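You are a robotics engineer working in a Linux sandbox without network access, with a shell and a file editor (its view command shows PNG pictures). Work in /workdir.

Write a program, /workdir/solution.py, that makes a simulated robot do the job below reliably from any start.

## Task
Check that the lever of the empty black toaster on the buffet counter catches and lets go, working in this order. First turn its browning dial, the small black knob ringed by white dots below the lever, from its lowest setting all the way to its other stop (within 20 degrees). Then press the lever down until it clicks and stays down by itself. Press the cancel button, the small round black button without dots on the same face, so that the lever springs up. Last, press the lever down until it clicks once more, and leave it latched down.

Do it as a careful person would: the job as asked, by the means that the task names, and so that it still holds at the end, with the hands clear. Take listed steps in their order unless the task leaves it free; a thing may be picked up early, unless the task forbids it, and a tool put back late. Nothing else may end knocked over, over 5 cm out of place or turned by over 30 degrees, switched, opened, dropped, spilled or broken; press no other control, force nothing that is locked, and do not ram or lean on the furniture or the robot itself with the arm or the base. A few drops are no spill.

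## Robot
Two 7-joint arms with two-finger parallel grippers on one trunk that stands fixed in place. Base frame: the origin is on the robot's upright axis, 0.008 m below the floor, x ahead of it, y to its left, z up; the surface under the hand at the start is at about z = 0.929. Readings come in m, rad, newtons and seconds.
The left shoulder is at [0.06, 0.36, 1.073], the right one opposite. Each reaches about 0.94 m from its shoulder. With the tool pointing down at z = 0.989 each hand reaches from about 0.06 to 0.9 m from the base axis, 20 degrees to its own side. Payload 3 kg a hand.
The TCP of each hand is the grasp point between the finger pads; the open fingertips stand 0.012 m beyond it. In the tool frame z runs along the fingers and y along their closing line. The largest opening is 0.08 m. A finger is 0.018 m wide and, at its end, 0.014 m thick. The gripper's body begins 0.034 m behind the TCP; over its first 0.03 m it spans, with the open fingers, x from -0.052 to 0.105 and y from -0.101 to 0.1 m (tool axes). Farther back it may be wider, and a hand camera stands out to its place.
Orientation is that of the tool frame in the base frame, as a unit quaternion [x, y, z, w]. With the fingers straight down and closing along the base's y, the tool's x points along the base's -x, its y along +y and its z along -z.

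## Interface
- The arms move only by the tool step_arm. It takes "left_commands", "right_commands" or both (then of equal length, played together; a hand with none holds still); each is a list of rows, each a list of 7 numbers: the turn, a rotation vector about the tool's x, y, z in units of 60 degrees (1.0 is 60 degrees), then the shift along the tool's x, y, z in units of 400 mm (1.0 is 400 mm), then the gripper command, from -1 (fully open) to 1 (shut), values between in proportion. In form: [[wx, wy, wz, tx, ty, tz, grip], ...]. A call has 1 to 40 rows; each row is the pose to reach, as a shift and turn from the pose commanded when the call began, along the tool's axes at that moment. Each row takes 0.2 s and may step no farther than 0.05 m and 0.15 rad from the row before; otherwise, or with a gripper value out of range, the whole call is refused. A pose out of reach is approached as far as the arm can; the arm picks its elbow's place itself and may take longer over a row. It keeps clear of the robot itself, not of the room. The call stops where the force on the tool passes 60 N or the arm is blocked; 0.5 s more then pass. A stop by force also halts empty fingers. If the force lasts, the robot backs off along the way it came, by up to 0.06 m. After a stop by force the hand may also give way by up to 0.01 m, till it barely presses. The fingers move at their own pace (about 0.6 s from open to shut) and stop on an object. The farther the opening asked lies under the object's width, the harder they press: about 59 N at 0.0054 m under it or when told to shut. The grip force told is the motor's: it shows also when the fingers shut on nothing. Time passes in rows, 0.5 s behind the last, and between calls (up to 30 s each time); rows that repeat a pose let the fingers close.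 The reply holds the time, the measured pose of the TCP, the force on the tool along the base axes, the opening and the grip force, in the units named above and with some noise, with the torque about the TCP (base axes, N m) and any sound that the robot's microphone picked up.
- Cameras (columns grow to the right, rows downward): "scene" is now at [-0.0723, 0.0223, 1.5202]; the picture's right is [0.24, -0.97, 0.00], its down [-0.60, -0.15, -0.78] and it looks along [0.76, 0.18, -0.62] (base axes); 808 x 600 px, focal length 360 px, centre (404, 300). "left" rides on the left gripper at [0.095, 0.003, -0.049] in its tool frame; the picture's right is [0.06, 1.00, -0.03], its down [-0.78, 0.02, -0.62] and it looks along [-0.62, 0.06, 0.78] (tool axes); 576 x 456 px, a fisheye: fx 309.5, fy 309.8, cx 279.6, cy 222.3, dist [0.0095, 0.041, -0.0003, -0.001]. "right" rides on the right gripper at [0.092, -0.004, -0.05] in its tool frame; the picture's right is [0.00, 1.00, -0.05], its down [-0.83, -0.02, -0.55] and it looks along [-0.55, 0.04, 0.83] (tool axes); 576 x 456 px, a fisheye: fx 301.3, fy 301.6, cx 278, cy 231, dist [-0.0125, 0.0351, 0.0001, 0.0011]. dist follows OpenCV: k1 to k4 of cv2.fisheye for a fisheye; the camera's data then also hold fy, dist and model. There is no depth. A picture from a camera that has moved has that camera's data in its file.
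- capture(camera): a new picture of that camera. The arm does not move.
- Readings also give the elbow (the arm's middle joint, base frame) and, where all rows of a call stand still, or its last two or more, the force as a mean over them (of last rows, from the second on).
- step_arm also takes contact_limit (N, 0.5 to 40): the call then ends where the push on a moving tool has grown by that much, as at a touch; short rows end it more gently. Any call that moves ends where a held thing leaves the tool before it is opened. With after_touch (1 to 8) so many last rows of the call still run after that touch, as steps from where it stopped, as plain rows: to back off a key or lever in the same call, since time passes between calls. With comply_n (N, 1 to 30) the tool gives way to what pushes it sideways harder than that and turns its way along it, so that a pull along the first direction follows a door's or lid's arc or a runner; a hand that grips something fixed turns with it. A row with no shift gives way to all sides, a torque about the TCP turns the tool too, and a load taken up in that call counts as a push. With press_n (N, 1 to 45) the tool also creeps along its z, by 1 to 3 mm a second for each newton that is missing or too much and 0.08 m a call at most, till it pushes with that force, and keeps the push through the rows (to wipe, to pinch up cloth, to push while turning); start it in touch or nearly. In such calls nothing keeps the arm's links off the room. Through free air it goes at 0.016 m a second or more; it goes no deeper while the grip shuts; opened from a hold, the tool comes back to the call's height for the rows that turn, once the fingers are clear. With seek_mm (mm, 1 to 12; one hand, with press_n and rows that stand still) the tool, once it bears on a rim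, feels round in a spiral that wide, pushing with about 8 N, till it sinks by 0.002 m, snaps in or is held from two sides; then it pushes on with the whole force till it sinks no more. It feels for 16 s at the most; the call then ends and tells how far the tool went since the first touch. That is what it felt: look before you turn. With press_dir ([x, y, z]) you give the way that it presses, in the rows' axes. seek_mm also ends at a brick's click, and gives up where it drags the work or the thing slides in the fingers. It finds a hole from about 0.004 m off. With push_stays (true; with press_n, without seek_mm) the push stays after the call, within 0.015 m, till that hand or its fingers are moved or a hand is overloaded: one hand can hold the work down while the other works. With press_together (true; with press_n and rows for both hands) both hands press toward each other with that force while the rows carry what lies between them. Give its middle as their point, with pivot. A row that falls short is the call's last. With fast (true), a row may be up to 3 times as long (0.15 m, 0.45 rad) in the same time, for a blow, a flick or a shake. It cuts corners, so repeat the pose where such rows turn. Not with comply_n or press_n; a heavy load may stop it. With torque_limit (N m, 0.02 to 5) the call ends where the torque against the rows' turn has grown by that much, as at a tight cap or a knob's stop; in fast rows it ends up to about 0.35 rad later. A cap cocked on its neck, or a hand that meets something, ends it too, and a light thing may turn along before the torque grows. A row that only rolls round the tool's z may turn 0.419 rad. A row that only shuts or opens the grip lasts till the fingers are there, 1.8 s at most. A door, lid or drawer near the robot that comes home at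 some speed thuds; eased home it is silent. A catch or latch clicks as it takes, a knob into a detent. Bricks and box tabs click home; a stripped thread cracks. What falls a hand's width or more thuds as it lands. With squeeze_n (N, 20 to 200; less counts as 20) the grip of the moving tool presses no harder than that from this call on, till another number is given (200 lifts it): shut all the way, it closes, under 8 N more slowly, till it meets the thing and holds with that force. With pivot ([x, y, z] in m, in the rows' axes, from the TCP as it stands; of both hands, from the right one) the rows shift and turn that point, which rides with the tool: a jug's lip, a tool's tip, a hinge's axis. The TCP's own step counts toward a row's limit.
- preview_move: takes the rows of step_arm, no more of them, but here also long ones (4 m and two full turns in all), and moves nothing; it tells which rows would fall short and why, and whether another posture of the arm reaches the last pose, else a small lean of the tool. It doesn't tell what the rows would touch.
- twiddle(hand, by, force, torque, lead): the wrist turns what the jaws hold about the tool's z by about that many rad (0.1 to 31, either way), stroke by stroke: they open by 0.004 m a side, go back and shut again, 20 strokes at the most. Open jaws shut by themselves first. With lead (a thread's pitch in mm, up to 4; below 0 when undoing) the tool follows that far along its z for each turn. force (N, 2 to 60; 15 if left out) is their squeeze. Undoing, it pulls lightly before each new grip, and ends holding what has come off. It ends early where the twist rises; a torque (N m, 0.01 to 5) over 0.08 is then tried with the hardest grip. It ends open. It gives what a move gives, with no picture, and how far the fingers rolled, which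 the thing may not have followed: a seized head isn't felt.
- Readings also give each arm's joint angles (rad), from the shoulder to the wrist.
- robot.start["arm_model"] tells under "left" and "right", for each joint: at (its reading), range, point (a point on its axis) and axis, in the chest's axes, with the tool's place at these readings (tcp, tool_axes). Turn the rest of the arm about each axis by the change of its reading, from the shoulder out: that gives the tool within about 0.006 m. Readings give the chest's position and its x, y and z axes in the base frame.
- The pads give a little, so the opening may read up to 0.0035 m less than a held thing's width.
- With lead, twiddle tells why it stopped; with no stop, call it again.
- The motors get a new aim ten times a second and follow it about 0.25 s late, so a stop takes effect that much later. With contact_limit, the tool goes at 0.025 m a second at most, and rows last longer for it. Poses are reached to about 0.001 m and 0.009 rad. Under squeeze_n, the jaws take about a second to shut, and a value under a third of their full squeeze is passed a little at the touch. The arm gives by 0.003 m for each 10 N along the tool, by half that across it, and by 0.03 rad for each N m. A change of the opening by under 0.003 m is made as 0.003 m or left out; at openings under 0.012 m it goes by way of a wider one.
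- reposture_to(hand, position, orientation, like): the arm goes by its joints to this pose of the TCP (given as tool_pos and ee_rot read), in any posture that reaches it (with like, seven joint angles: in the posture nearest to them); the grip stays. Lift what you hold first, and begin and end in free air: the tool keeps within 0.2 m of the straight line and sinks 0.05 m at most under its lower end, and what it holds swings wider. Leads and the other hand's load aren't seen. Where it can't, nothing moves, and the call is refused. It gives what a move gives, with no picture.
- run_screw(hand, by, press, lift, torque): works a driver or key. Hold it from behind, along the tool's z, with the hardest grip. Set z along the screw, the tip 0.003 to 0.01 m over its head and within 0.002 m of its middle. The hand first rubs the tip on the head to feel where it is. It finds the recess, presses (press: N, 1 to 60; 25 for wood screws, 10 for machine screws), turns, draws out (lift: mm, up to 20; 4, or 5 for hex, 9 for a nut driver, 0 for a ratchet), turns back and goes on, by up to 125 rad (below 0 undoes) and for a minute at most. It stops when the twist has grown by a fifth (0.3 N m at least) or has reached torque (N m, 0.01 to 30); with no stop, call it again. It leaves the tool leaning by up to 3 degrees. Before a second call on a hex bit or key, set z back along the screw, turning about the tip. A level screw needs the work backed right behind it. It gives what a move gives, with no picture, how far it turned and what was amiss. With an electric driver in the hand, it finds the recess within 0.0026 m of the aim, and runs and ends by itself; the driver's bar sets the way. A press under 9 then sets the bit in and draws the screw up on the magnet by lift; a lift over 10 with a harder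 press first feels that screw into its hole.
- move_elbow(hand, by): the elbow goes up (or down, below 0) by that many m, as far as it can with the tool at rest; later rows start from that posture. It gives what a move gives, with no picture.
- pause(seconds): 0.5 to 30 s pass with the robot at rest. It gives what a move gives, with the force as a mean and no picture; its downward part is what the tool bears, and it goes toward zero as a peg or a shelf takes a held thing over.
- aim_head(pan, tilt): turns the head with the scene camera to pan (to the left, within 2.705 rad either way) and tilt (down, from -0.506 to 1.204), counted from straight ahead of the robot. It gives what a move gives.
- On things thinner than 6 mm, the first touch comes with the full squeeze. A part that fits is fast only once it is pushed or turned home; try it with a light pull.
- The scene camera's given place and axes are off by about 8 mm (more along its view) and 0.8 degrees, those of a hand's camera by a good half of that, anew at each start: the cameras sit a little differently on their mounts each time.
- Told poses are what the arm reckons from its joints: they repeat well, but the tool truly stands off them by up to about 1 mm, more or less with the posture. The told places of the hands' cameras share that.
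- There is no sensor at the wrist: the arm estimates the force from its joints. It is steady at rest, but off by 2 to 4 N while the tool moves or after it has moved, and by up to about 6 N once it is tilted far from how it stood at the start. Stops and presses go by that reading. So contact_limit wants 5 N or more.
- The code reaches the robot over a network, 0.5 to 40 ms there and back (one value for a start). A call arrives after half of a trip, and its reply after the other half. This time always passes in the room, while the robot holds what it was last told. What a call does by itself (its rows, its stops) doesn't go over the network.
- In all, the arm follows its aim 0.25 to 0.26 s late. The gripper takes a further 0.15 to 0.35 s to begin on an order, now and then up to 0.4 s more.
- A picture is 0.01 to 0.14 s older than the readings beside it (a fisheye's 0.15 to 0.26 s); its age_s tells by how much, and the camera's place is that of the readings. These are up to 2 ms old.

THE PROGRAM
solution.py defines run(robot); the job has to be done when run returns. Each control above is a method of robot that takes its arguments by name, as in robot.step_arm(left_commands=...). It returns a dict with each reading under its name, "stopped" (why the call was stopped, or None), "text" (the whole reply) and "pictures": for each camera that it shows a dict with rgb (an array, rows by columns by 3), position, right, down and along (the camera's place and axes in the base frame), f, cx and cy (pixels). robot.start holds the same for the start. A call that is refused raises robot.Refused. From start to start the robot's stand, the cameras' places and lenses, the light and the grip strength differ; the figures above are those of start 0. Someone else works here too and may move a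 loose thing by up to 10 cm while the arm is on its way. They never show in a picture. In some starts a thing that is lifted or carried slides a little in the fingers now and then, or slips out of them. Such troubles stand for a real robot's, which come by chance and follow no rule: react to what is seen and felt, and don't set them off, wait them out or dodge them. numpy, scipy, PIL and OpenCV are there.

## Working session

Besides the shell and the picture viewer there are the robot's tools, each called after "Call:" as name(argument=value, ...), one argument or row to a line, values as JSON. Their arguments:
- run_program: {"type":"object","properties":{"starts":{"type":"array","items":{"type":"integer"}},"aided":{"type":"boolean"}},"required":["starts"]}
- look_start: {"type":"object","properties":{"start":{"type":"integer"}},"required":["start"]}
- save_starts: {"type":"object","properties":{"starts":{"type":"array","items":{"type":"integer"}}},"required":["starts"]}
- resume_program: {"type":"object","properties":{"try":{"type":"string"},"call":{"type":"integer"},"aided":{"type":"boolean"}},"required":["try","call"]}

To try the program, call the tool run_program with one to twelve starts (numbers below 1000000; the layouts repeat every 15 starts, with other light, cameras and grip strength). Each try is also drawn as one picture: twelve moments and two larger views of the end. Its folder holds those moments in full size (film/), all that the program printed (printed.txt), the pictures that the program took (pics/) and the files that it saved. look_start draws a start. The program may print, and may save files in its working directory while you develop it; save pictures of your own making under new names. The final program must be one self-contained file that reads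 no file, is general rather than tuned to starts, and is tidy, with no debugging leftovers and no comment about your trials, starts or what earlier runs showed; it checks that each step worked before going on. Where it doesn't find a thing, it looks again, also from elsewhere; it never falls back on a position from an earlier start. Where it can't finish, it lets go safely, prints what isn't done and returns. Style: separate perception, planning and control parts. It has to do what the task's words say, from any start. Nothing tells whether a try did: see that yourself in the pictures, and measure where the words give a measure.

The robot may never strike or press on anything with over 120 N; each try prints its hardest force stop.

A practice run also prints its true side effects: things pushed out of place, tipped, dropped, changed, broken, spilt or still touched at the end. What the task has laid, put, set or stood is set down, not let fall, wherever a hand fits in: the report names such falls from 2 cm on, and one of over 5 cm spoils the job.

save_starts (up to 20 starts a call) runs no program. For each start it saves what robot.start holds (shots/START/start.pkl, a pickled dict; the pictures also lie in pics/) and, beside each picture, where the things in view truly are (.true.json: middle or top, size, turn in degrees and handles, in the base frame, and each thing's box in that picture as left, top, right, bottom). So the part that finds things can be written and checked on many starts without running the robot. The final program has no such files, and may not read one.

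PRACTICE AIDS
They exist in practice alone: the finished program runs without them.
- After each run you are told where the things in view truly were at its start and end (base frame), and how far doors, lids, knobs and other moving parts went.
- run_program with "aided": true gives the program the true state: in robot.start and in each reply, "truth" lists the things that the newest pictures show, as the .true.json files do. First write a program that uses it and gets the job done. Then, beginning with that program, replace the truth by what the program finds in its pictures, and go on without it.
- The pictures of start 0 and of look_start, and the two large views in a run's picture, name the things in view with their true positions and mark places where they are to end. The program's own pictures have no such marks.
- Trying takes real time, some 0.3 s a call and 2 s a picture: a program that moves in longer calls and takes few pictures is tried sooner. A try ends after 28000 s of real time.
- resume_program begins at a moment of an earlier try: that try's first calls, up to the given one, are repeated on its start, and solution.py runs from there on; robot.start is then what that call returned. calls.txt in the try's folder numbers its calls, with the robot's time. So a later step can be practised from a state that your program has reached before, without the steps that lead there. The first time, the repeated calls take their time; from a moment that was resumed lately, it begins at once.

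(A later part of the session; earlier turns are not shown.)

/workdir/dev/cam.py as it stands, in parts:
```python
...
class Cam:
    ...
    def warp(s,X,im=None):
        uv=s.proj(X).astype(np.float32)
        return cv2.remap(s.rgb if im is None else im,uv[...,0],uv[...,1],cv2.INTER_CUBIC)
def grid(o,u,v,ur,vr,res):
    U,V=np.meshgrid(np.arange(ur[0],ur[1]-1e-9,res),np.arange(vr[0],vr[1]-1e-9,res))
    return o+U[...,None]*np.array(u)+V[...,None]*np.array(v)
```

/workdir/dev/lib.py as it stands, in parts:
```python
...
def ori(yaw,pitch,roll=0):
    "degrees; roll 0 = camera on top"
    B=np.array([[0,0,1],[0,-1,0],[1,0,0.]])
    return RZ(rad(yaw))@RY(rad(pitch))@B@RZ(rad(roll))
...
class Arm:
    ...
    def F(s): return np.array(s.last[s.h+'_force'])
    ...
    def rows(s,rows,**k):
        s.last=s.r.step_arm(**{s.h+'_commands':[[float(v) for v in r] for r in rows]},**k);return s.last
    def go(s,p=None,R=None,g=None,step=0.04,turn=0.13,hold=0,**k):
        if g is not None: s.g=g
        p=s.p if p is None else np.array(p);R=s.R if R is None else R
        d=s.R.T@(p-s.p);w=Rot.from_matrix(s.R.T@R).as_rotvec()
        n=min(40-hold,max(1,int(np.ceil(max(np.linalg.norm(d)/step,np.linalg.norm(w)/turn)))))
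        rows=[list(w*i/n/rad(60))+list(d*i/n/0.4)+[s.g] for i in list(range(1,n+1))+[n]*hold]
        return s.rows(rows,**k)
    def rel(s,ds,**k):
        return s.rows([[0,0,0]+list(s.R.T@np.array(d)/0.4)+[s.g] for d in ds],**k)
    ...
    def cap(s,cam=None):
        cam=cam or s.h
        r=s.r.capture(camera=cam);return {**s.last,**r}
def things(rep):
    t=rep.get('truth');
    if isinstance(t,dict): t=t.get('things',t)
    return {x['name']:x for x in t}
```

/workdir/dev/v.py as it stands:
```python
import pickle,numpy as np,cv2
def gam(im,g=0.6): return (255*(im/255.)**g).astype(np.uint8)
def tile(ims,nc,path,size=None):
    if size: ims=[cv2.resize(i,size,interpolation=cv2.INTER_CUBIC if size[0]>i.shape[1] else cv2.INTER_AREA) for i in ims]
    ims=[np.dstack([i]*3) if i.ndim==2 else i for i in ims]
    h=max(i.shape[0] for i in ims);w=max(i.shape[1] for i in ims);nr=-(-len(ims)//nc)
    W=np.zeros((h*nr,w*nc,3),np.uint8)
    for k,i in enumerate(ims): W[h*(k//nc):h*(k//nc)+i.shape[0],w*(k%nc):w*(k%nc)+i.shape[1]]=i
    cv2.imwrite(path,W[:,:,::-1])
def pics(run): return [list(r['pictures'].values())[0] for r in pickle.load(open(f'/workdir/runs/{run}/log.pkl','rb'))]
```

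Call:
run_program(
  starts=[7],
  aided=true,
)

```text
start 7: the program ran to its end; ended at 104 s after 87 calls; force stops 0; side effects: none; picture: runs/005_start7/film.png
truly, at the start (base frame, m): toaster browning dial middle [0.644, -0.022, 0.955], turned to 0.0 degrees (shut 0.0, open 250.0); toaster lever middle [0.753, 0.012, 1.043], slid to -0.0 (shut 0.0, open 0.076); breakfast plate middle [0.704, -0.255, 1.24], turned -92.0 degrees; breakfast plate middle [0.704, -0.256, 1.233], turned -99.0 degrees; breakfast plate middle [0.704, -0.256, 1.227], turned -97.0 degrees; breakfast plate middle [0.704, -0.256, 1.22], turned -94.0 degrees; microwave door middle [0.558, -0.342, 1.07], turned to 0.0 degrees (shut 0.0, open 100.0); dispenser napkin middle [0.69, -0.505, 1.307], its own corners [[0.641, -0.427, 1.307], [0.629, -0.566, 1.307], [0.735, -0.58, 1.308], [0.748, -0.442, 1.309]], 100% lying open; napkin dispenser middle [0.69, -0.502, 1.297], turned -94.0 degrees; dispenser napkin middle [0.694, -0.505, 1.306], its own corners [[0.645, -0.427, 1.306], [0.632, -0.566, 1.306], [0.739, -0.581, 1.308], [0.752, -0.442, 1.306]], 100% lying open; wrapped napkin refill middle [0.69, -0.502, 1.267], turned -94.0 degrees; tea caddy middle [0.689, 0.257, 0.976], turned -96.0 degrees; wire tea rack middle [0.689, 0.257, 1.031], turned -96.0 degrees; tea sachet middle [0.646, 0.228, 0.932], turned -97.0 degrees; tea sachet middle [0.652, 0.294, 0.932], turned -96.0 degrees; tea sachet middle [0.726, 0.219, 0.932], turned -97.0 degrees
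truly, at the end (base frame, m): toaster browning dial middle [0.646, -0.021, 0.955], turned to 0.2 degrees (shut 0.0, open 250.0); toaster lever middle [0.755, 0.012, 1.043], slid to -0.0 (shut 0.0, open 0.076); toaster cancel button middle [0.648, 0.039, 0.955], slid to -0.0 (shut 0.0, open 0.002); toaster middle [0.786, 0.013, 1.012], turned -89.0 degrees; stirrer drawer middle [0.595, 0.121, 0.754], slid to 0.0 (shut 0.0, open 0.38); tea sachet middle [0.726, 0.219, 0.932], turned -97.0 degrees; tea caddy middle [0.689, 0.257, 0.976], turned -96.0 degrees; wire tea rack middle [0.689, 0.257, 1.031], turned -96.0 degrees; tea sachet middle [0.734, 0.286, 0.932], turned -95.0 degrees; microwave door middle [0.558, -0.342, 1.07], turned to 0.0 degrees (shut 0.0, open 100.0); dispenser napkin middle [0.69, -0.505, 1.307], its own corners [[0.641, -0.427, 1.307], [0.629, -0.566, 1.307], [0.735, -0.58, 1.308], [0.748, -0.442, 1.309]], 100% lying open; napkin dispenser middle [0.69, -0.502, 1.297], turned -94.0 degrees; dispenser napkin middle [0.694, -0.505, 1.306], its own corners [[0.645, -0.427, 1.306], [0.632, -0.566, 1.306], [0.739, -0.581, 1.308], [0.752, -0.442, 1.306]], 100% lying open; wrapped napkin refill middle [0.69, -0.502, 1.267], turned -94.0 degrees; breakfast plate middle [0.704, -0.255, 1.24], turned -92.0 degrees; breakfast plate middle [0.704, -0.256, 1.233], turned -99.0 degrees
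truly, parts that move: toaster browning dial turns from 0 (shut) to 250 (open) degrees: 0 at the start, 0 to 0.9 on the way, 0.2 at the end; toaster lever slides from 0 (shut) to 76 (open) mm: -0 at the start, -0 to 76 on the way, -0 at the end; microwave door turns from 0 (shut) to 100 (open) degrees: 0 at the start, 0 to 0 on the way, 0 at the end; microwave time dial turns from 0 (shut) to 330 (open) degrees: 0 at the start, 0 to 0 on the way, 0 at the end; stirrer drawer slides from 0 (shut) to 380 (open) mm: 0 at the start, 0 to 0 on the way, 0 at the end; toaster cancel button slides from 0 (shut) to 2 (open) mm: -0 at the start, -0 to 2 on the way, -0 at the end; microwave turntable turns from 0 (shut) to 90 (open) degrees: 0 at the start, 0 to 0 on the way, 0 at the end
30.1  51.3 -12.7] F [-0.6  0.1 -3.7] None [0.4, 0.0754, -0.0] [0.65, -0.021, 0.955] {}
lv [-30.   49.6 -12.9] F [-0.5  1.1 -3.1] None [0.4, 0.075, -0.0] [0.65, -0.021, 0.955] {}
lv [-29.8  48.7 -12.5] F [-0.4  5.1 -2.6] None [0.4, 0.0756, -0.0] [0.65, -0.021, 0.955] {}
lv [-29.   48.3 -13. ] F [-0.2  8.  -2.7] None [0.4, 0.076, -0.0] [0.65, -0.021, 0.955] {}
lv [-28.7  48.3 -12.5] F [ 0.  10.1 -2.7] None [0.3, 0.076, -0.0] [0.65, -0.021, 0.955] {}
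lv [-29.1  48.2 -12. ] F [ 0.7 13.5 -1.9] None [0.3, 0.076, -0.0] [0.65, -0.021, 0.955] {}
lv [-29.2  48.1 -12.1] F [ 0.4 17.2 -2.2] None [0.3, 0.076, -0.0] [0.65, -0.021, 0.955] {}
lv [-29.   48.1 -12. ] F [ 0.3 20.8 -2.2] None [0.3, 0.076, -0.0] [0.65, -0.021, 0.955] {}
lv [-28.7  47.7 -11.6] F [ 0.6 24.7 -2.4] None [0.3, 0.076, -0.0] [0.65, -0.021, 0.955] {}
lv [-28.7  47.6 -11.6] F [ 0.3 30.  -3.2] None [0.3, 0.076, -0.0] [0.65, -0.021, 0.955] {}
up [-29.7  52.5 -13.1] F [-0.1  0.8 -2.9] None [0.3, 0.0754, -0.0] [0.65, -0.021, 0.955] {}
pre [-60.4   0.9  -9.5] F [-1.1  0.7 -3.4] None [0.3, 0.0754, -0.0] [0.65, -0.021, 0.955] {}
cn [-60.6   1.3  -8.2] F [-0.8  1.3 -2.9] None [0.3, 0.0754, -0.0] [0.65, -0.021, 0.955] {}
cn [-60.7   1.2  -7.1] F [-0.3  1.4 -2.6] None [0.3, 0.0754, -0.0] [0.65, -0.021, 0.955] {}
cn [-60.5   1.6  -6.2] F [-0.8  0.6 -2.9] None [0.3, 0.0754, -0.0] [0.65, -0.021, 0.955] {}
cn [-60.8   1.3  -5.4] F [-1.3  0.  -2.4] None [0.3, 0.0754, -0.0] [0.65, -0.021, 0.955] {}
cn [-59.7   1.6  -4. ] F [-0.5  0.8 -2.3] None [0.3, 0.0754, -0.0] [0.65, -0.021, 0.955] {}
cn [-60.    1.7  -3.7] F [-0.6  1.5 -5. ] None [0.3, 0.0754, -0.0] [0.65, -0.021, 0.955] {}
cn [-60.2   1.9  -3.5] F [-0.6  1.6 -5.5] None [0.3, 0.0754, 0.0002] [0.65, -0.021, 0.955] {}
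cn [-60.4   1.9  -2.9] F [-0.2  0.9 -6.7] None [0.3, -0.0, 0.0007] [0.65, -0.021, 0.955] {'heard': 'pop, click'}
cn [-59.7   1.7  -2.6] F [-0.6  0.7 -8. ] None [0.3, -0.0, 0.0011] [0.65, -0.021, 0.955] {}
cn [-59.9   1.4  -2.1] F [-0.4  0.7 -9. ] None [0.3, -0.0, 0.0016] [0.65, -0.021, 0.955] {}
cn [-60.    1.5  -1.5] F [-0.5  1.4 -9.1] None [0.3, -0.0, 0.002] [0.65, -0.021, 0.955] {}
cn [-60.    1.2  -0.9] F [ -0.    1.4 -10. ] None [0.2, -0.0, 0.002] [0.651, -0.021, 0.955] {}
cn [-59.9   1.5   0.5] F [-0.2  1.8 -9.8] None [0.2, -0.0, 0.002] [0.652, -0.021, 0.955] {}
cn [-59.5   1.8   0.6] F [ -0.4   1.2 -11.7] None [0.2, -0.0, 0.002] [0.652, -0.021, 0.955] {}
end [-60.6   2.2 -40.2] F [-1.2  1.1 -2.8] None [0.2, -0.0, -0.0] [0.652, -0.021, 0.955] {}
```

```bash
cd /workdir; head -44 runs/005_start7/printed.txt | cut -c1-230
```

```text
above [-8.1 16.3 -5.1] F [-0.6  0.4 -2.6] None [0.0, -0.0, -0.0] [0.65, -0.021, 0.955] {}
touch [-7.  10.5 -6.4] F [ 0.8  2.4 -3.5] stopped in row 10 (left hand): the force on the tool changed by as much as was asked; the commanded pose now lies on the row's line, as far along as the tool got [0.0, -0.0, -0.0] [0.65, -
press0.3 [-7.  10.5 -6.4] F [ 1.3  2.5 -3.7] None [-0.0, -0.0, -0.0] [0.65, -0.021, 0.955] {}
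 half [-0.4 10.9 -6. ] F [-0.1  4.1 -3.8] None [0.3, -0.0, -0.0] [0.65, -0.021, 0.955] {}
 full [ 6.5 10.6 -5.7] F [-4.5  4.7 -3.7] None [0.9, -0.0, -0.0] [0.65, -0.021, 0.955] {}
above [-8.8 15.8 -6.6] F [-0.2  0.8 -3.6] None [0.6, -0.0, -0.0] [0.65, -0.021, 0.955] {}
touch [-8.  10.5 -5.8] F [ 0.1  2.8 -3. ] stopped in row 10 (left hand): the force on the tool changed by as much as was asked; the commanded pose now lies on the row's line, as far along as the tool got [0.6, -0.0, -0.0] [0.65, -
press0.8 [-7.9 10.4 -5.8] F [-0.6  3.7 -3.8] None [0.5, -0.0, -0.0] [0.65, -0.021, 0.955] {}
 half [-0.1 10.8 -6.5] F [-0.7  6.6 -3.3] None [0.6, -0.0, -0.0] [0.65, -0.021, 0.955] {}
 full [ 6.3 10.4 -5.7] F [-3.6  4.  -5. ] None [0.7, -0.0, -0.0] [0.65, -0.021, 0.955] {}
above [-8.7 15.9 -5.5] F [-0.7  1.4 -3.8] None [0.7, -0.0, -0.0] [0.65, -0.021, 0.955] {}
touch [-7.8 10.6 -5.9] F [-1.3  2.3 -3.6] stopped in row 10 (left hand): the force on the tool changed by as much as was asked; the commanded pose now lies on the row's line, as far along as the tool got [0.6, -0.0, -0.0] [0.65, -
press1.5 [-7.8 10.1 -5.9] F [-1.5  5.  -3.9] None [0.6, -0.0, -0.0] [0.65, -0.021, 0.955] {}
 half [-0.1 11.1 -5.5] F [-0.5  8.8 -4.5] None [0.5, -0.0, -0.0] [0.65, -0.021, 0.955] {}
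 full [ 7.2 10.  -5.9] F [-0.7  6.1 -2.3] None [0.4, -0.0, -0.0] [0.65, -0.021, 0.955] {}
above [-7.7 15.8 -5.8] F [-0.   0.8 -3.7] None [0.4, -0.0, -0.0] [0.65, -0.021, 0.955] {}
touch [-7.8 10.5 -6.4] F [-0.1  2.1 -3.1] stopped in row 10 (left hand): the force on the tool changed by as much as was asked; the commanded pose now lies on the row's line, as far along as the tool got [0.4, -0.0, -0.0] [0.65, -
press2.5 [-7.6 10.1 -6.2] F [-0.5  6.5 -3.6] None [0.3, -0.0, -0.0] [0.65, -0.021, 0.955] {}
 half [ 0.9 11.  -6.4] F [-0.1  8.6 -4. ] None [0.3, -0.0, -0.0] [0.65, -0.021, 0.955] {}
 full [ 7.4  9.7 -6.8] F [-3.4  6.8 -4.6] None [0.5, -0.0, -0.0] [0.65, -0.021, 0.955] {}
over lever [-30.7 144.4 -11.9] F [-0.2  1.1 -2.6] None [0.5, -0.0, -0.0] [0.65, -0.021, 0.955] {}
lever touch [-30.  115.8 -12.8] F [ 0.1  2.8 -2.5] None [0.5, 0.0086, -0.0] [0.65, -0.021, 0.955] {}
t: 58.7
left_tool_pos: [0.626, 0.0072, 1.0822]
left_ee_rot: [0.766, 0.013, 0.643, -0.009]
left_force: [-2.5, -0.2, 2.8]
left_wrist_torque: [0.0, 0.08, 0.23]
left_opening: 0.0
left_grip_force: 17.8
lef
lv [-29.6 104.  -12.8] F [-0.   4.  -3.9] None [0.5, 0.0205, -0.0] [0.65, -0.021, 0.955] {}
lv [-29.5  92.8 -12.6] F [ 0.   4.6 -2.4] None [0.4, 0.0318, -0.0] [0.65, -0.021, 0.955] {}
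lv [-29.3  81.  -12.5] F [-0.5  6.6 -3.9] None [0.4, 0.0434, -0.0] [0.65, -0.021, 0.955] {}
lv [-29.   69.2 -12.3] F [ 0.5  6.6 -3. ] None [0.4, 0.0551, -0.0] [0.65, -0.021, 0.955] {}
lv [-29.5  67.5 -12.5] F [-0.   6.2 -3.4] None [0.4, 0.057, -0.0] [0.65, -0.021, 0.955] {}
lv [-29.   64.2 -12.2] F [-0.2  5.2 -2.6] None [0.4, 0.0601, -0.0] [0.65, -0.021, 0.955] {}
lv [-29.1  61.6 -12.4] F [-0.9  3.1 -2.9] None [0.4, 0.0629, -0.0] [0.65, -0.021, 0.955] {}
lv [-29.3  59.6 -12.3] F [-1.4  1.4 -3.3] None [0.4, 0.0649, -0.0] [0.65, -0.021, 0.955] {}
lv [-29.1  57.7 -12.4] F [-1.   0.6 -3.6] None [0.4, 0.0754, -0.0] [0.65, -0.021, 0.955] {}
lv [-29.2  55.2 -12.3] F [-0.4  0.9 -3.7] None [0.4, 0.0754, -0.0] [0.65, -0.021, 0.955] {}
lv [-29.2  53.3 -12.5] F [ 0.2  1.6 -4.8] None [0.4, 0.0754, -0.0] [0.65, -0.021, 0.955] {}
lv [-30.1  51.3 -12.7] F [-0.6  0.1 -3.7] None [0.4, 0.0754, -0.0] [0.65, -0.021, 0.955] {}
lv [-30.   49.6 -12.9] F [-0.5  1.1 -3.1] None [0.4, 0.075, -0.0] [0.65, -0.021, 0.955] {}
lv [-29.8  48.7 -12.5] F [-0.4  5.1 -2.6] None [0.4, 0.0756, -0.0] [0.65, -0.021, 0.955] {}
```

```bash
cd /workdir; head -8 runs/005_start7/calls.txt | cut -c1-150; cat > dev/e4.py <<'E'
def run(robot):
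    np.set_printoptions(precision=2,suppress=True,linewidth=150)
    A=Arm(robot,'left');A.g=1
    A.cap()
    y=np.radians(1.9);a=np.array([np.cos(y),np.sin(y),0]);r=np.array([a[1],-a[0],0]);up=np.array([0,0,1.]);O=np.array([.650,-.022,.9555])
    M=np.array([r,up,a]).T
    R=ori(1.9,10);tip=R@[-.009,0,.012]
    def W(x,y,z): return O+M@np.array([x,y,z])/1000-tip
    def st(tag):
        T=things(A.last)
        print(tag,((A.p+tip-O)@M*1000).round(1),'F',(A.F@M).round(1),'T',A.T@M,(A.last['stopped'] or '')[:18],T['toaster browning dial']['now'],T['toaster browning dial']['pivot'],A.last.get('heard',''),A.last['left_opening'])
    for d in (3,5):
        A.go(W(-8,16,-30),R);A.go(W(-8,16,-6),R,step=.005,hold=2);st('above')
        A.go(W(-8,6,-6),R,contact_limit=5,step=.001)
        A.rel([-up*d/1000]*3);st('press%g'%d)
        for k in range(5): A.rel([r*.0015,r*.003]);st(' ')
        A.rel([up*.01]);st('up')
    R=ori(1.9,20);tip=R@[.009,0,.012]
    A.go(W(0,9,-30),R,g=.15,hold=3);A.go(W(0,9,-1.5),R,step=.005,hold=2);st('around')
    A.go(g=1,hold=6,squeeze_n=20);st('shut')
    for k in range(4):
        w=A.R.T@a*5/60
        A.rows([list(w*i/2)+[0,0,0,1] for i in(1,2,2,2)],pivot=[float(v) for v in A.R.T@(O-A.p)]);st('turn')
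    A.go(g=.15,hold=4);st('open')
E
cat dev/lib.py dev/e4.py > solution.py
```

```text
1 1.1 s step_arm
2 2.7 s step_arm
3 5.9 s reposture_to
4 8.2 s step_arm
5 8.3 s capture
6 9.8 s step_arm
7 11.7 s step_arm
8 14.2 s step_arm
```

Call:
resume_program(
  try="005_start7",
  call=4,
  aided=true,
)

```text
start 7: the program ran to its end; ended at 46 s after 29 calls; force stops 0; side effects: toaster lever was not taken as far as it goes; the hand isn't clear of toaster dial; picture: runs/006_start7/film.png
truly, at the start (base frame, m): toaster browning dial middle [0.644, -0.022, 0.955], turned to 0.0 degrees (shut 0.0, open 250.0); toaster lever middle [0.753, 0.012, 1.043], slid to -0.0 (shut 0.0, open 0.076); breakfast plate middle [0.704, -0.255, 1.24], turned -92.0 degrees; breakfast plate middle [0.704, -0.256, 1.233], turned -99.0 degrees; breakfast plate middle [0.704, -0.256, 1.227], turned -97.0 degrees; breakfast plate middle [0.704, -0.256, 1.22], turned -94.0 degrees; microwave door middle [0.558, -0.342, 1.07], turned to 0.0 degrees (shut 0.0, open 100.0); dispenser napkin middle [0.69, -0.505, 1.307], its own corners [[0.641, -0.427, 1.307], [0.629, -0.566, 1.307], [0.735, -0.58, 1.308], [0.748, -0.442, 1.309]], 100% lying open; napkin dispenser middle [0.69, -0.502, 1.297], turned -94.0 degrees; dispenser napkin middle [0.694, -0.505, 1.306], its own corners [[0.645, -0.427, 1.306], [0.632, -0.566, 1.306], [0.739, -0.581, 1.308], [0.752, -0.442, 1.306]], 100% lying open; wrapped napkin refill middle [0.69, -0.502, 1.267], turned -94.0 degrees; tea caddy middle [0.689, 0.257, 0.976], turned -96.0 degrees; wire tea rack middle [0.689, 0.257, 1.031], turned -96.0 degrees; tea sachet middle [0.646, 0.228, 0.932], turned -97.0 degrees; tea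 sachet middle [0.652, 0.294, 0.932], turned -96.0 degrees; tea sachet middle [0.726, 0.219, 0.932], turned -97.0 degrees
truly, at the end (base frame, m): toaster browning dial middle [0.644, -0.021, 0.955], turned to 20.2 degrees (shut 0.0, open 250.0); toaster lever middle [0.753, 0.012, 1.043], slid to -0.0 (shut 0.0, open 0.076); toaster cancel button middle [0.646, 0.039, 0.955], slid to -0.0 (shut 0.0, open 0.002); toaster middle [0.784, 0.013, 1.012], turned -88.0 degrees; stirrer drawer middle [0.595, 0.121, 0.754], slid to 0.0 (shut 0.0, open 0.38); tea caddy middle [0.689, 0.257, 0.976], turned -96.0 degrees; wire tea rack middle [0.689, 0.257, 1.031], turned -96.0 degrees; tea sachet middle [0.652, 0.294, 0.932], turned -96.0 degrees; tea sachet middle [0.734, 0.286, 0.932], turned -95.0 degrees; microwave door middle [0.558, -0.342, 1.07], turned to 0.0 degrees (shut 0.0, open 100.0); breakfast plate middle [0.704, -0.256, 1.22], turned -94.0 degrees; microwave turntable middle [0.738, -0.362, 0.965], turned to 0.0 degrees (shut 0.0, open 90.0); breakfast plate middle [0.704, -0.256, 1.227], turned -97.0 degrees; breakfast plate middle [0.704, -0.256, 1.233], turned -99.0 degrees; breakfast plate middle [0.704, -0.255, 1.24], turned -92.0 degrees; dispenser napkin middle [0.69, -0.505, 1.307], its own corners [[0.641, -0.427, 1.307], [0.629, -0.566, 1.307], [0.735, -0.58, 1.308], [0.748, -0.442, 1.309]], 100% lying open
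truly, parts that move: toaster browning dial turns from 0 (shut) to 250 (open) degrees: 0 at the start, 0 to 20.2 on the way, 20.2 at the end; toaster lever slides from 0 (shut) to 76 (open) mm: -0 at the start, -0 to -0 on the way, -0 at the end; microwave door turns from 0 (shut) to 100 (open) degrees: 0 at the start, 0 to 0 on the way, 0 at the end; microwave time dial turns from 0 (shut) to 330 (open) degrees: 0 at the start, 0 to 0 on the way, 0 at the end; stirrer drawer slides from 0 (shut) to 380 (open) mm: 0 at the start, 0 to 0 on the way, 0 at the end; toaster cancel button slides from 0 (shut) to 2 (open) mm: -0 at the start, -0 to -0 on the way, -0 at the end; microwave turntable turns from 0 (shut) to 90 (open) degrees: 0 at the start, 0 to 0 on the way, 0 at the end
above [-8.6 15.9 -6.3] F [-1.2  1.3 -2.5] T [-0.11  0.1  -0.04]  0.0 [0.65, -0.021, 0.955]  0.0
press3 [-7.5 10.4 -5.8] F [-1.1  7.4 -3.5] T [-0.19  0.2  -0.01]  0.0 [0.65, -0.021, 0.955]  0.0
  [-5.7 10.5 -6.1] F [-1.6  8.5 -4. ] T [-0.15  0.1  -0.03]  0.0 [0.65, -0.021, 0.955]  0.0
  [-1.8 10.9 -5.9] F [-1.4 10.2 -3.7] T [ 0.01  0.07 -0.  ]  0.1 [0.65, -0.021, 0.955]  0.0
  [ 1.1 10.9 -5.6] F [ 0.1  8.9 -3.5] T [-0.11  0.21  0.08]  0.1 [0.65, -0.021, 0.955]  0.0
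  [ 5.2 10.2 -5.9] F [-0.2  6.5 -3.6] T [-0.15  0.12 -0.06]  0.1 [0.65, -0.021, 0.955]  0.0
  [ 7.3  9.8 -6.2] F [-1.3  6.2 -4.5] T [-0.04  0.06 -0.04]  0.2 [0.65, -0.021, 0.955]  0.0
up [ 7.3 17.  -6.1] F [-0.3  0.2 -3.1] T [-0.02  0.04 -0.01]  0.2 [0.65, -0.021, 0.955]  0.0
above [-7.4 15.8 -6.1] F [ 0.2  1.3 -2.7] T [-0.17  0.13 -0.08]  0.2 [0.65, -0.021, 0.955]  0.0
press5 [-8.   9.8 -5.3] F [-1.2 11.  -4.6] T [-0.2   0.25 -0.06]  0.2 [0.65, -0.021, 0.955]  0.0
  [-7.6  9.9 -5.2] F [-7.9 14.1 -6.3] T [-0.15  0.33 -0.04]  0.7 [0.65, -0.021, 0.955]  0.0
  [-0.3 10.9 -5.7] F [-0.7 14.3 -4.5] T [ 0.06  0.13 -0.06]  0.3 [0.65, -0.021, 0.955]  0.0
  [ 2.3 10.9 -5.4] F [-1.2 12.8 -4.8] T [ 0.13 -0.03  0.02]  0.2 [0.65, -0.021, 0.955]  0.0
  [ 6.2 10.  -5.9] F [ 1.  11.8 -4. ] T [-0.04  0.11 -0.04]  0.0 [0.65, -0.021, 0.955]  0.0
  [ 7.6  9.7 -6.1] F [-1.2 10.9 -3.8] T [-0.1   0.21  0.02]  0.5 [0.65, -0.021, 0.955]  0.0
up [ 7.4 14.3 -6.5] F [-0.9  0.8 -3.2] T [-0.08  0.1  -0.09]  0.5 [0.65, -0.021, 0.955]  0.0
around [-0.8  8.7 -1.5] F [-0.2  1.7 -3. ] T [-0.17  0.18  0.05]  0.1 [0.65, -0.021, 0.955]  0.034
shut [-0.7  8.7 -1.6] F [ 0.7  1.6 -3. ] T [-0.19  0.24  0.03]  0.1 [0.65, -0.021, 0.955]  0.0228
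turn [-0.3  8.7 -1.6] F [-0.6  1.1 -3.6] T [-0.03  0.03  0.09]  5.1 [0.65, -0.021, 0.955]  0.0228
turn [ 0.2  8.8 -1.6] F [-0.   1.6 -3.4] T [-0.12  0.09  0.01]  10.0 [0.65, -0.021, 0.955]  0.0228
turn [ 0.6  8.7 -1.6] F [-0.6  0.8 -1.7] T [-0.22  0.03 -0.06]  15.0 [0.65, -0.021, 0.955]  0.0228
turn [ 0.9  8.7 -1.5] F [-0.9  0.4 -3.4] T [-0.07  0.01  0.06]  20.2 [0.65, -0.021, 0.955]  0.0228
open [ 0.9  8.7 -1.5] F [-0.9  0.3 -3.3] T [-0.1   0.    0.05]  20.2 [0.65, -0.021, 0.955]  0.0337
```

```bash
cd /workdir; cat > dev/e5.py <<'E'
def run(robot):
    np.set_printoptions(precision=2,suppress=True,linewidth=150)
    A=Arm(robot,'left');A.g=1
    A.cap()
    y=np.radians(1.9);a=np.array([np.cos(y),np.sin(y),0]);r=np.array([a[1],-a[0],0]);up=np.array([0,0,1.]);O=np.array([.650,-.0215,.9555])
    M=np.array([r,up,a]).T
    R=ori(1.9,10);tip=R@[-.009,0,.012]
    out=open('o.txt','w')
    def W(x,y,z): return O+M@np.array([x,y,z])/1000-tip
    def st(tag):
        T=things(A.last)
        print(tag,((A.p+tip-O)@M*1000).round(1),(A.F@M).round(1),(A.last['stopped'] or '')[:18],T['toaster browning dial']['now'],T['toaster browning dial']['pivot'][:2],A.last.get('heard',''),file=out,flush=True)
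    A.go(W(-2,16,-30),R);A.go(W(-2,16,-6),R,step=.005,hold=2);st('above')
    A.go(W(-2,6,-6),R,contact_limit=5,step=.001);st('touch')
    A.rel([-up*8/1000]*3);st('press')
    for k in range(14): A.rel([r*.0005,r*.001]);st(' ')
    A.rel([up*.014]);st('up')
    R=ori(1.9,20,10);tip=R@[-.009,-.04,.012]
    R2=ori(1.9,20,-10)
    if (R@[0,1,0])[2]>0: R=R2;tip=R@[-.009,-.04,.012]
    A.go(W(-3,20,-90),R);
    R=ori(1.9,15,10)
    if (R@[0,1,0])[2]<0: R=ori(1.9,15,-10)
    tip=R@[-.009,.04,.012]
    A.go(W(-3,20,-90),R,g=-1,hold=4);A.go(W(-3,16,-7),R,step=.01,hold=2);st('above')
    A.go(W(-3,6,-7),R,contact_limit=5,step=.001);st('touch')
    A.rel([-up*8/1000]*3);st('press')
    for k in range(14): A.rel([r*.0005,r*.001]);st(' ')
    A.rel([up*.014]);st('up')
    A.rel([-a*.04])
E
python3 - <<'E'
s=open('/workdir/dev/e5.py').read()
i=s.index("    R=ori(1.9,20,10)");j=s.index("    R=ori(1.9,15,10)")
open('/workdir/dev/e5.py','w').write(s[:i]+"    A.rel([-a*.04])\n"+s[j:])
E
cat dev/lib.py dev/e5.py > solution.py
```

```text
(no output)
```

Call:
resume_program(
  try="005_start7",
  call=4,
  aided=true,
)

```text
start 7: the program ran to its end; ended at 53 s after 41 calls; force stops 0; side effects: toaster lever was not taken as far as it goes; picture: runs/007_start7/film.png
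truly, at the start (base frame, m): toaster browning dial middle [0.644, -0.022, 0.955], turned to 0.0 degrees (shut 0.0, open 250.0); toaster lever middle [0.753, 0.012, 1.043], slid to -0.0 (shut 0.0, open 0.076); breakfast plate middle [0.704, -0.255, 1.24], turned -92.0 degrees; breakfast plate middle [0.704, -0.256, 1.233], turned -99.0 degrees; breakfast plate middle [0.704, -0.256, 1.227], turned -97.0 degrees; breakfast plate middle [0.704, -0.256, 1.22], turned -94.0 degrees; microwave door middle [0.558, -0.342, 1.07], turned to 0.0 degrees (shut 0.0, open 100.0); dispenser napkin middle [0.69, -0.505, 1.307], its own corners [[0.641, -0.427, 1.307], [0.629, -0.566, 1.307], [0.735, -0.58, 1.308], [0.748, -0.442, 1.309]], 100% lying open; napkin dispenser middle [0.69, -0.502, 1.297], turned -94.0 degrees; dispenser napkin middle [0.694, -0.505, 1.306], its own corners [[0.645, -0.427, 1.306], [0.632, -0.566, 1.306], [0.739, -0.581, 1.308], [0.752, -0.442, 1.306]], 100% lying open; wrapped napkin refill middle [0.69, -0.502, 1.267], turned -94.0 degrees; tea caddy middle [0.689, 0.257, 0.976], turned -96.0 degrees; wire tea rack middle [0.689, 0.257, 1.031], turned -96.0 degrees; tea sachet middle [0.646, 0.228, 0.932], turned -97.0 degrees; tea sachet middle [0.652, 0.294, 0.932], turned -96.0 degrees; tea sachet middle [0.726, 0.219, 0.932], turned -97.0 degrees
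truly, at the end (base frame, m): toaster browning dial middle [0.644, -0.022, 0.955], turned to 79.0 degrees (shut 0.0, open 250.0); toaster lever middle [0.753, 0.012, 1.043], slid to -0.0 (shut 0.0, open 0.076); toaster cancel button middle [0.646, 0.038, 0.955], slid to -0.0 (shut 0.0, open 0.002); toaster middle [0.784, 0.012, 1.012], turned -88.0 degrees; stirrer drawer middle [0.595, 0.121, 0.754], slid to 0.0 (shut 0.0, open 0.38); tea caddy middle [0.689, 0.257, 0.976], turned -96.0 degrees; wire tea rack middle [0.689, 0.257, 1.031], turned -96.0 degrees; tea sachet middle [0.652, 0.294, 0.932], turned -96.0 degrees; tea sachet middle [0.734, 0.286, 0.932], turned -95.0 degrees; microwave door middle [0.558, -0.342, 1.07], turned to 0.0 degrees (shut 0.0, open 100.0); breakfast plate middle [0.704, -0.256, 1.22], turned -94.0 degrees; dispenser napkin middle [0.69, -0.505, 1.307], its own corners [[0.641, -0.427, 1.307], [0.629, -0.566, 1.307], [0.735, -0.58, 1.308], [0.748, -0.442, 1.309]], 100% lying open; breakfast plate middle [0.704, -0.256, 1.227], turned -97.0 degrees; napkin dispenser middle [0.69, -0.502, 1.297], turned -94.0 degrees; dispenser napkin middle [0.694, -0.505, 1.306], its own corners [[0.645, -0.427, 1.306], [0.632, -0.566, 1.306], [0.739, -0.581, 1.308], [0.752, -0.442, 1.306]], 100% lying open; breakfast plate middle [0.704, -0.256, 1.233], turned -99.0 degrees
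truly, parts that move: toaster browning dial turns from 0 (shut) to 250 (open) degrees: 0 at the start, 0 to 79 on the way, 79 at the end; toaster lever slides from 0 (shut) to 76 (open) mm: -0 at the start, -0 to -0 on the way, -0 at the end; microwave door turns from 0 (shut) to 100 (open) degrees: 0 at the start, 0 to 0 on the way, 0 at the end; microwave time dial turns from 0 (shut) to 330 (open) degrees: 0 at the start, 0 to 0 on the way, 0 at the end; stirrer drawer slides from 0 (shut) to 380 (open) mm: 0 at the start, 0 to 0 on the way, 0 at the end; toaster cancel button slides from 0 (shut) to 2 (open) mm: -0 at the start, -0 to -0 on the way, -0 at the end; microwave turntable turns from 0 (shut) to 90 (open) degrees: 0 at the start, 0 to 0 on the way, 0 at the end
```

```bash
cd /workdir; cat $(ls -d runs/* | tail -1)/o.txt
```

```text
above [-2.  16.6 -5.8] [-1.6  1.6 -2.9]  0.0 [0.65, -0.021] 
touch [-1.7 11.3 -5.5] [-0.2  1.3 -4. ] stopped in row 10  0.0 [0.65, -0.021] 
press [-1.4 11.  -4.8] [-1.6 16.  -5.3]  0.1 [0.65, -0.021] 
  [-1.  11.1 -4.9] [-1.7 16.9 -4.8]  0.1 [0.65, -0.021] 
  [ 1.4 10.9 -5.1] [-0.1 15.3 -4. ]  0.2 [0.65, -0.021] 
  [ 1.9 10.8 -4.8] [-0.9 15.7 -3.9]  0.1 [0.65, -0.021] 
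  [ 2.2 10.8 -4.7] [-1.1 15.7 -3.9]  0.1 [0.65, -0.021] 
  [ 4.4 10.5 -5.8] [ 0.3 14.6 -4.3]  0.0 [0.65, -0.021] 
  [ 5.2 10.4 -5.4] [-0.6 14.8 -3.9]  0.2 [0.65, -0.021] 
  [ 5.4 10.3 -5.4] [-1.7 15.3 -4.7]  0.4 [0.65, -0.021] 
  [ 7.5  9.9 -5.5] [ 0.3 15.4 -4.7]  0.8 [0.65, -0.021] 
  [ 7.6  9.9 -5.4] [-1.4 14.5 -4.4]  0.8 [0.65, -0.021] 
  [ 8.2  9.7 -5.5] [-1.7 14.1 -4.6]  1.7 [0.65, -0.021] 
  [ 8.2  9.6 -5.5] [-3.4 15.2 -5.5]  1.8 [0.65, -0.021] 
  [ 9.1  9.1 -5.3] [-3.6 14.6 -5.6]  6.6 [0.65, -0.021] 
  [ 9.1  9.1 -5.3] [-5.4 13.9 -6.2]  6.6 [0.65, -0.021] 
  [ 9.9  9.4 -5.5] [-5.2 13.7 -4.8]  10.7 [0.65, -0.021] 
up [11.7 16.8 -5.2] [-0.5  0.8 -2.7]  16.8 [0.65, -0.021] 
above [-2.6 16.3 -6.4] [-0.2  0.7 -3.3]  16.8 [0.65, -0.021] 
touch [-2.5 10.4 -6.8] [-0.6  1.  -2.5] stopped in row 10  16.8 [0.65, -0.021] 
press [-2.5  9.7 -6. ] [-3.9 16.3 -5.1]  16.9 [0.65, -0.021] 
  [-1.7  9.8 -5.7] [-4.1 15.9 -4.8]  16.9 [0.65, -0.021] 
  [ 0.8  9.4 -6.1] [-1.1 16.9 -5.3]  16.5 [0.65, -0.021] 
  [ 2.1  9.2 -6.1] [ 0.  17.1 -5.3]  24.0 [0.65, -0.021] 
  [ 2.8  9.4 -6. ] [ 0.8 15.5 -4.2]  27.3 [0.65, -0.021] 
  [ 6.6  7.4 -5.9] [ 7.1 12.5 -1.4]  49.8 [0.65, -0.021] click
  [ 6.7  7.4 -6. ] [ 4.3 12.9 -0.9]  50.4 [0.65, -0.021] 
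  [ 6.8  7.4 -6. ] [ 2.1 11.8 -1.7]  50.7 [0.65, -0.021] 
  [ 7.4  7.  -6.1] [ 1.1 12.2 -2.7]  54.0 [0.65, -0.021] 
  [ 7.9  6.7 -6.1] [ 1.3 10.4 -2.4]  57.1 [0.65, -0.021] 
  [ 9.6  4.5 -6. ] [ 4.9  4.7 -1.2]  72.3 [0.65, -0.021] 
  [10.5  3.7 -5.9] [ 2.3  4.6 -2.9]  77.9 [0.65, -0.021] 
  [10.7  3.4 -6. ] [ 1.6  4.1 -3.1]  78.6 [0.65, -0.021] 
  [11.2  2.  -6.4] [ 0.7  2.3 -4. ]  79.0 [0.65, -0.021] 
  [11.2  2.  -6.4] [ 0.3  1.7 -3.9]  79.0 [0.65, -0.021] 
up [12.3 16.2 -6.8] [-0.7  1.5 -3. ]  79.0 [0.65, -0.021] 
```

```bash
cd /workdir/dev
cat > m2.py <<'E'
from v import *;from cam import *
corr=np.load('corr7.npy')
P=[Cam(p,corr) for p in pics('004_start7')[:14]+[pics('003_start7')[i] for i in (0,2,3,4)]]
y=np.radians(1.9);a=np.array([np.cos(y),np.sin(y),0]);r=np.array([a[1],-a[0],0]);up=np.array([0,0,1.]);O=np.array([.6495,-.0222,.9555])
C=O-.03*r-.038*up
def show(c,o,u,v,ur,vr,res,st=.01,g=.6):
    im=gam(c.warp(grid(o,u,v,ur,vr,res)),g).copy()
    for x in np.arange(np.ceil(ur[0]/st),ur[1]/st):
        for y in np.arange(np.ceil(vr[0]/st),vr[1]/st): cv2.circle(im,(round((x*st-ur[0])/res),round((y*st-vr[0])/res)),2 if x%5==0 and y%5==0 else 1,(255,0,0) if x and y else (255,255,0),-1)
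    return im
if __name__=='__main__':
  ims=[show(P[i],C+.19*up+.135*a,r,-a,(-.1,.1),(-.15,.15),.0005) for i in (0,1,2,14)]
  ims2=[show(P[7],C-.022*a,r,-up,(-.05,.05),(-.2,-.125),.00025),show(P[1],C+.168*up,r,-a,(-.05,.05),(-.025,.05),.00025),show(P[10],C-.022*a,r,-up,(-.05,.05),(-.2,-.125),.00025),show(P[3],C+.168*up,r,-a,(-.05,.05),(-.025,.05),.00025)]
  tile([np.vstack([i,j]) for i,j in zip(ims,ims2)],4,'../pics/a.png')
E
python3 m2.py
```

```text
(no output)
```

View /workdir/pics/a.png

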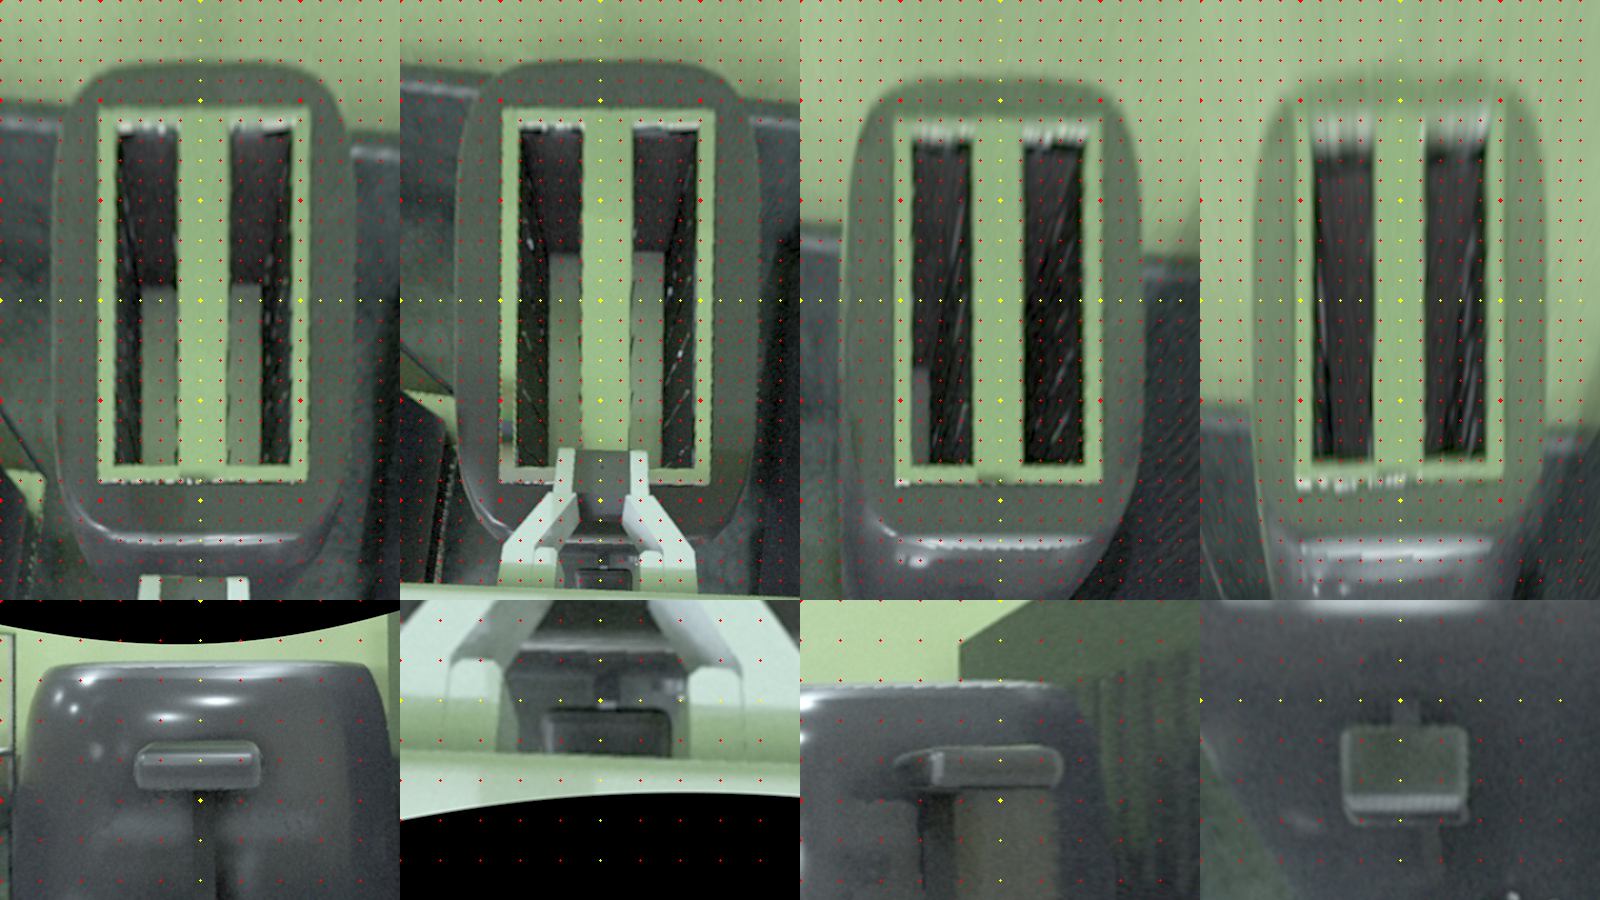

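```bash
cd /workdir/dev
cat > m3.py <<'E'
from m2 import *
def fr(deg):
    y=np.radians(deg);a=np.array([np.cos(y),np.sin(y),0]);return a,np.array([a[1],-a[0],0])
am,rm=fr(-4);Pm=np.array([.556,-.15,.917])
ak,rk=fr(-6);Pk=np.array([.689,.257,.917])
S=Cam(pickle.load(open('../shots/1/start.pkl','rb'))['pictures']['scene']);a1,r1=fr(6)
ims=[show(P[14],Pm,-am,-up,(-.42,.06),(-.33,.02),.0009,g=.45),show(P[2],Pm,-am,-up,(-.42,.06),(-.33,.02),.0009,g=.45),show(S,np.array([.571,-.129,.913]),r1,-up,(-.03,.55),(-.38,.04),.0011,g=.5),
 show(P[14],Pk+.082*rk,ak,-up,(-.17,.17),(-.26,.03),.00065,g=.5),show(P[3],Pk+.082*rk,ak,-up,(-.17,.17),(-.26,.03),.00065,g=.5),gam(P[3].rgb[:,:533],.5)]
tile(ims,3,'../pics/a.png')
E
python3 m3.py
```

```text
(no output)
```

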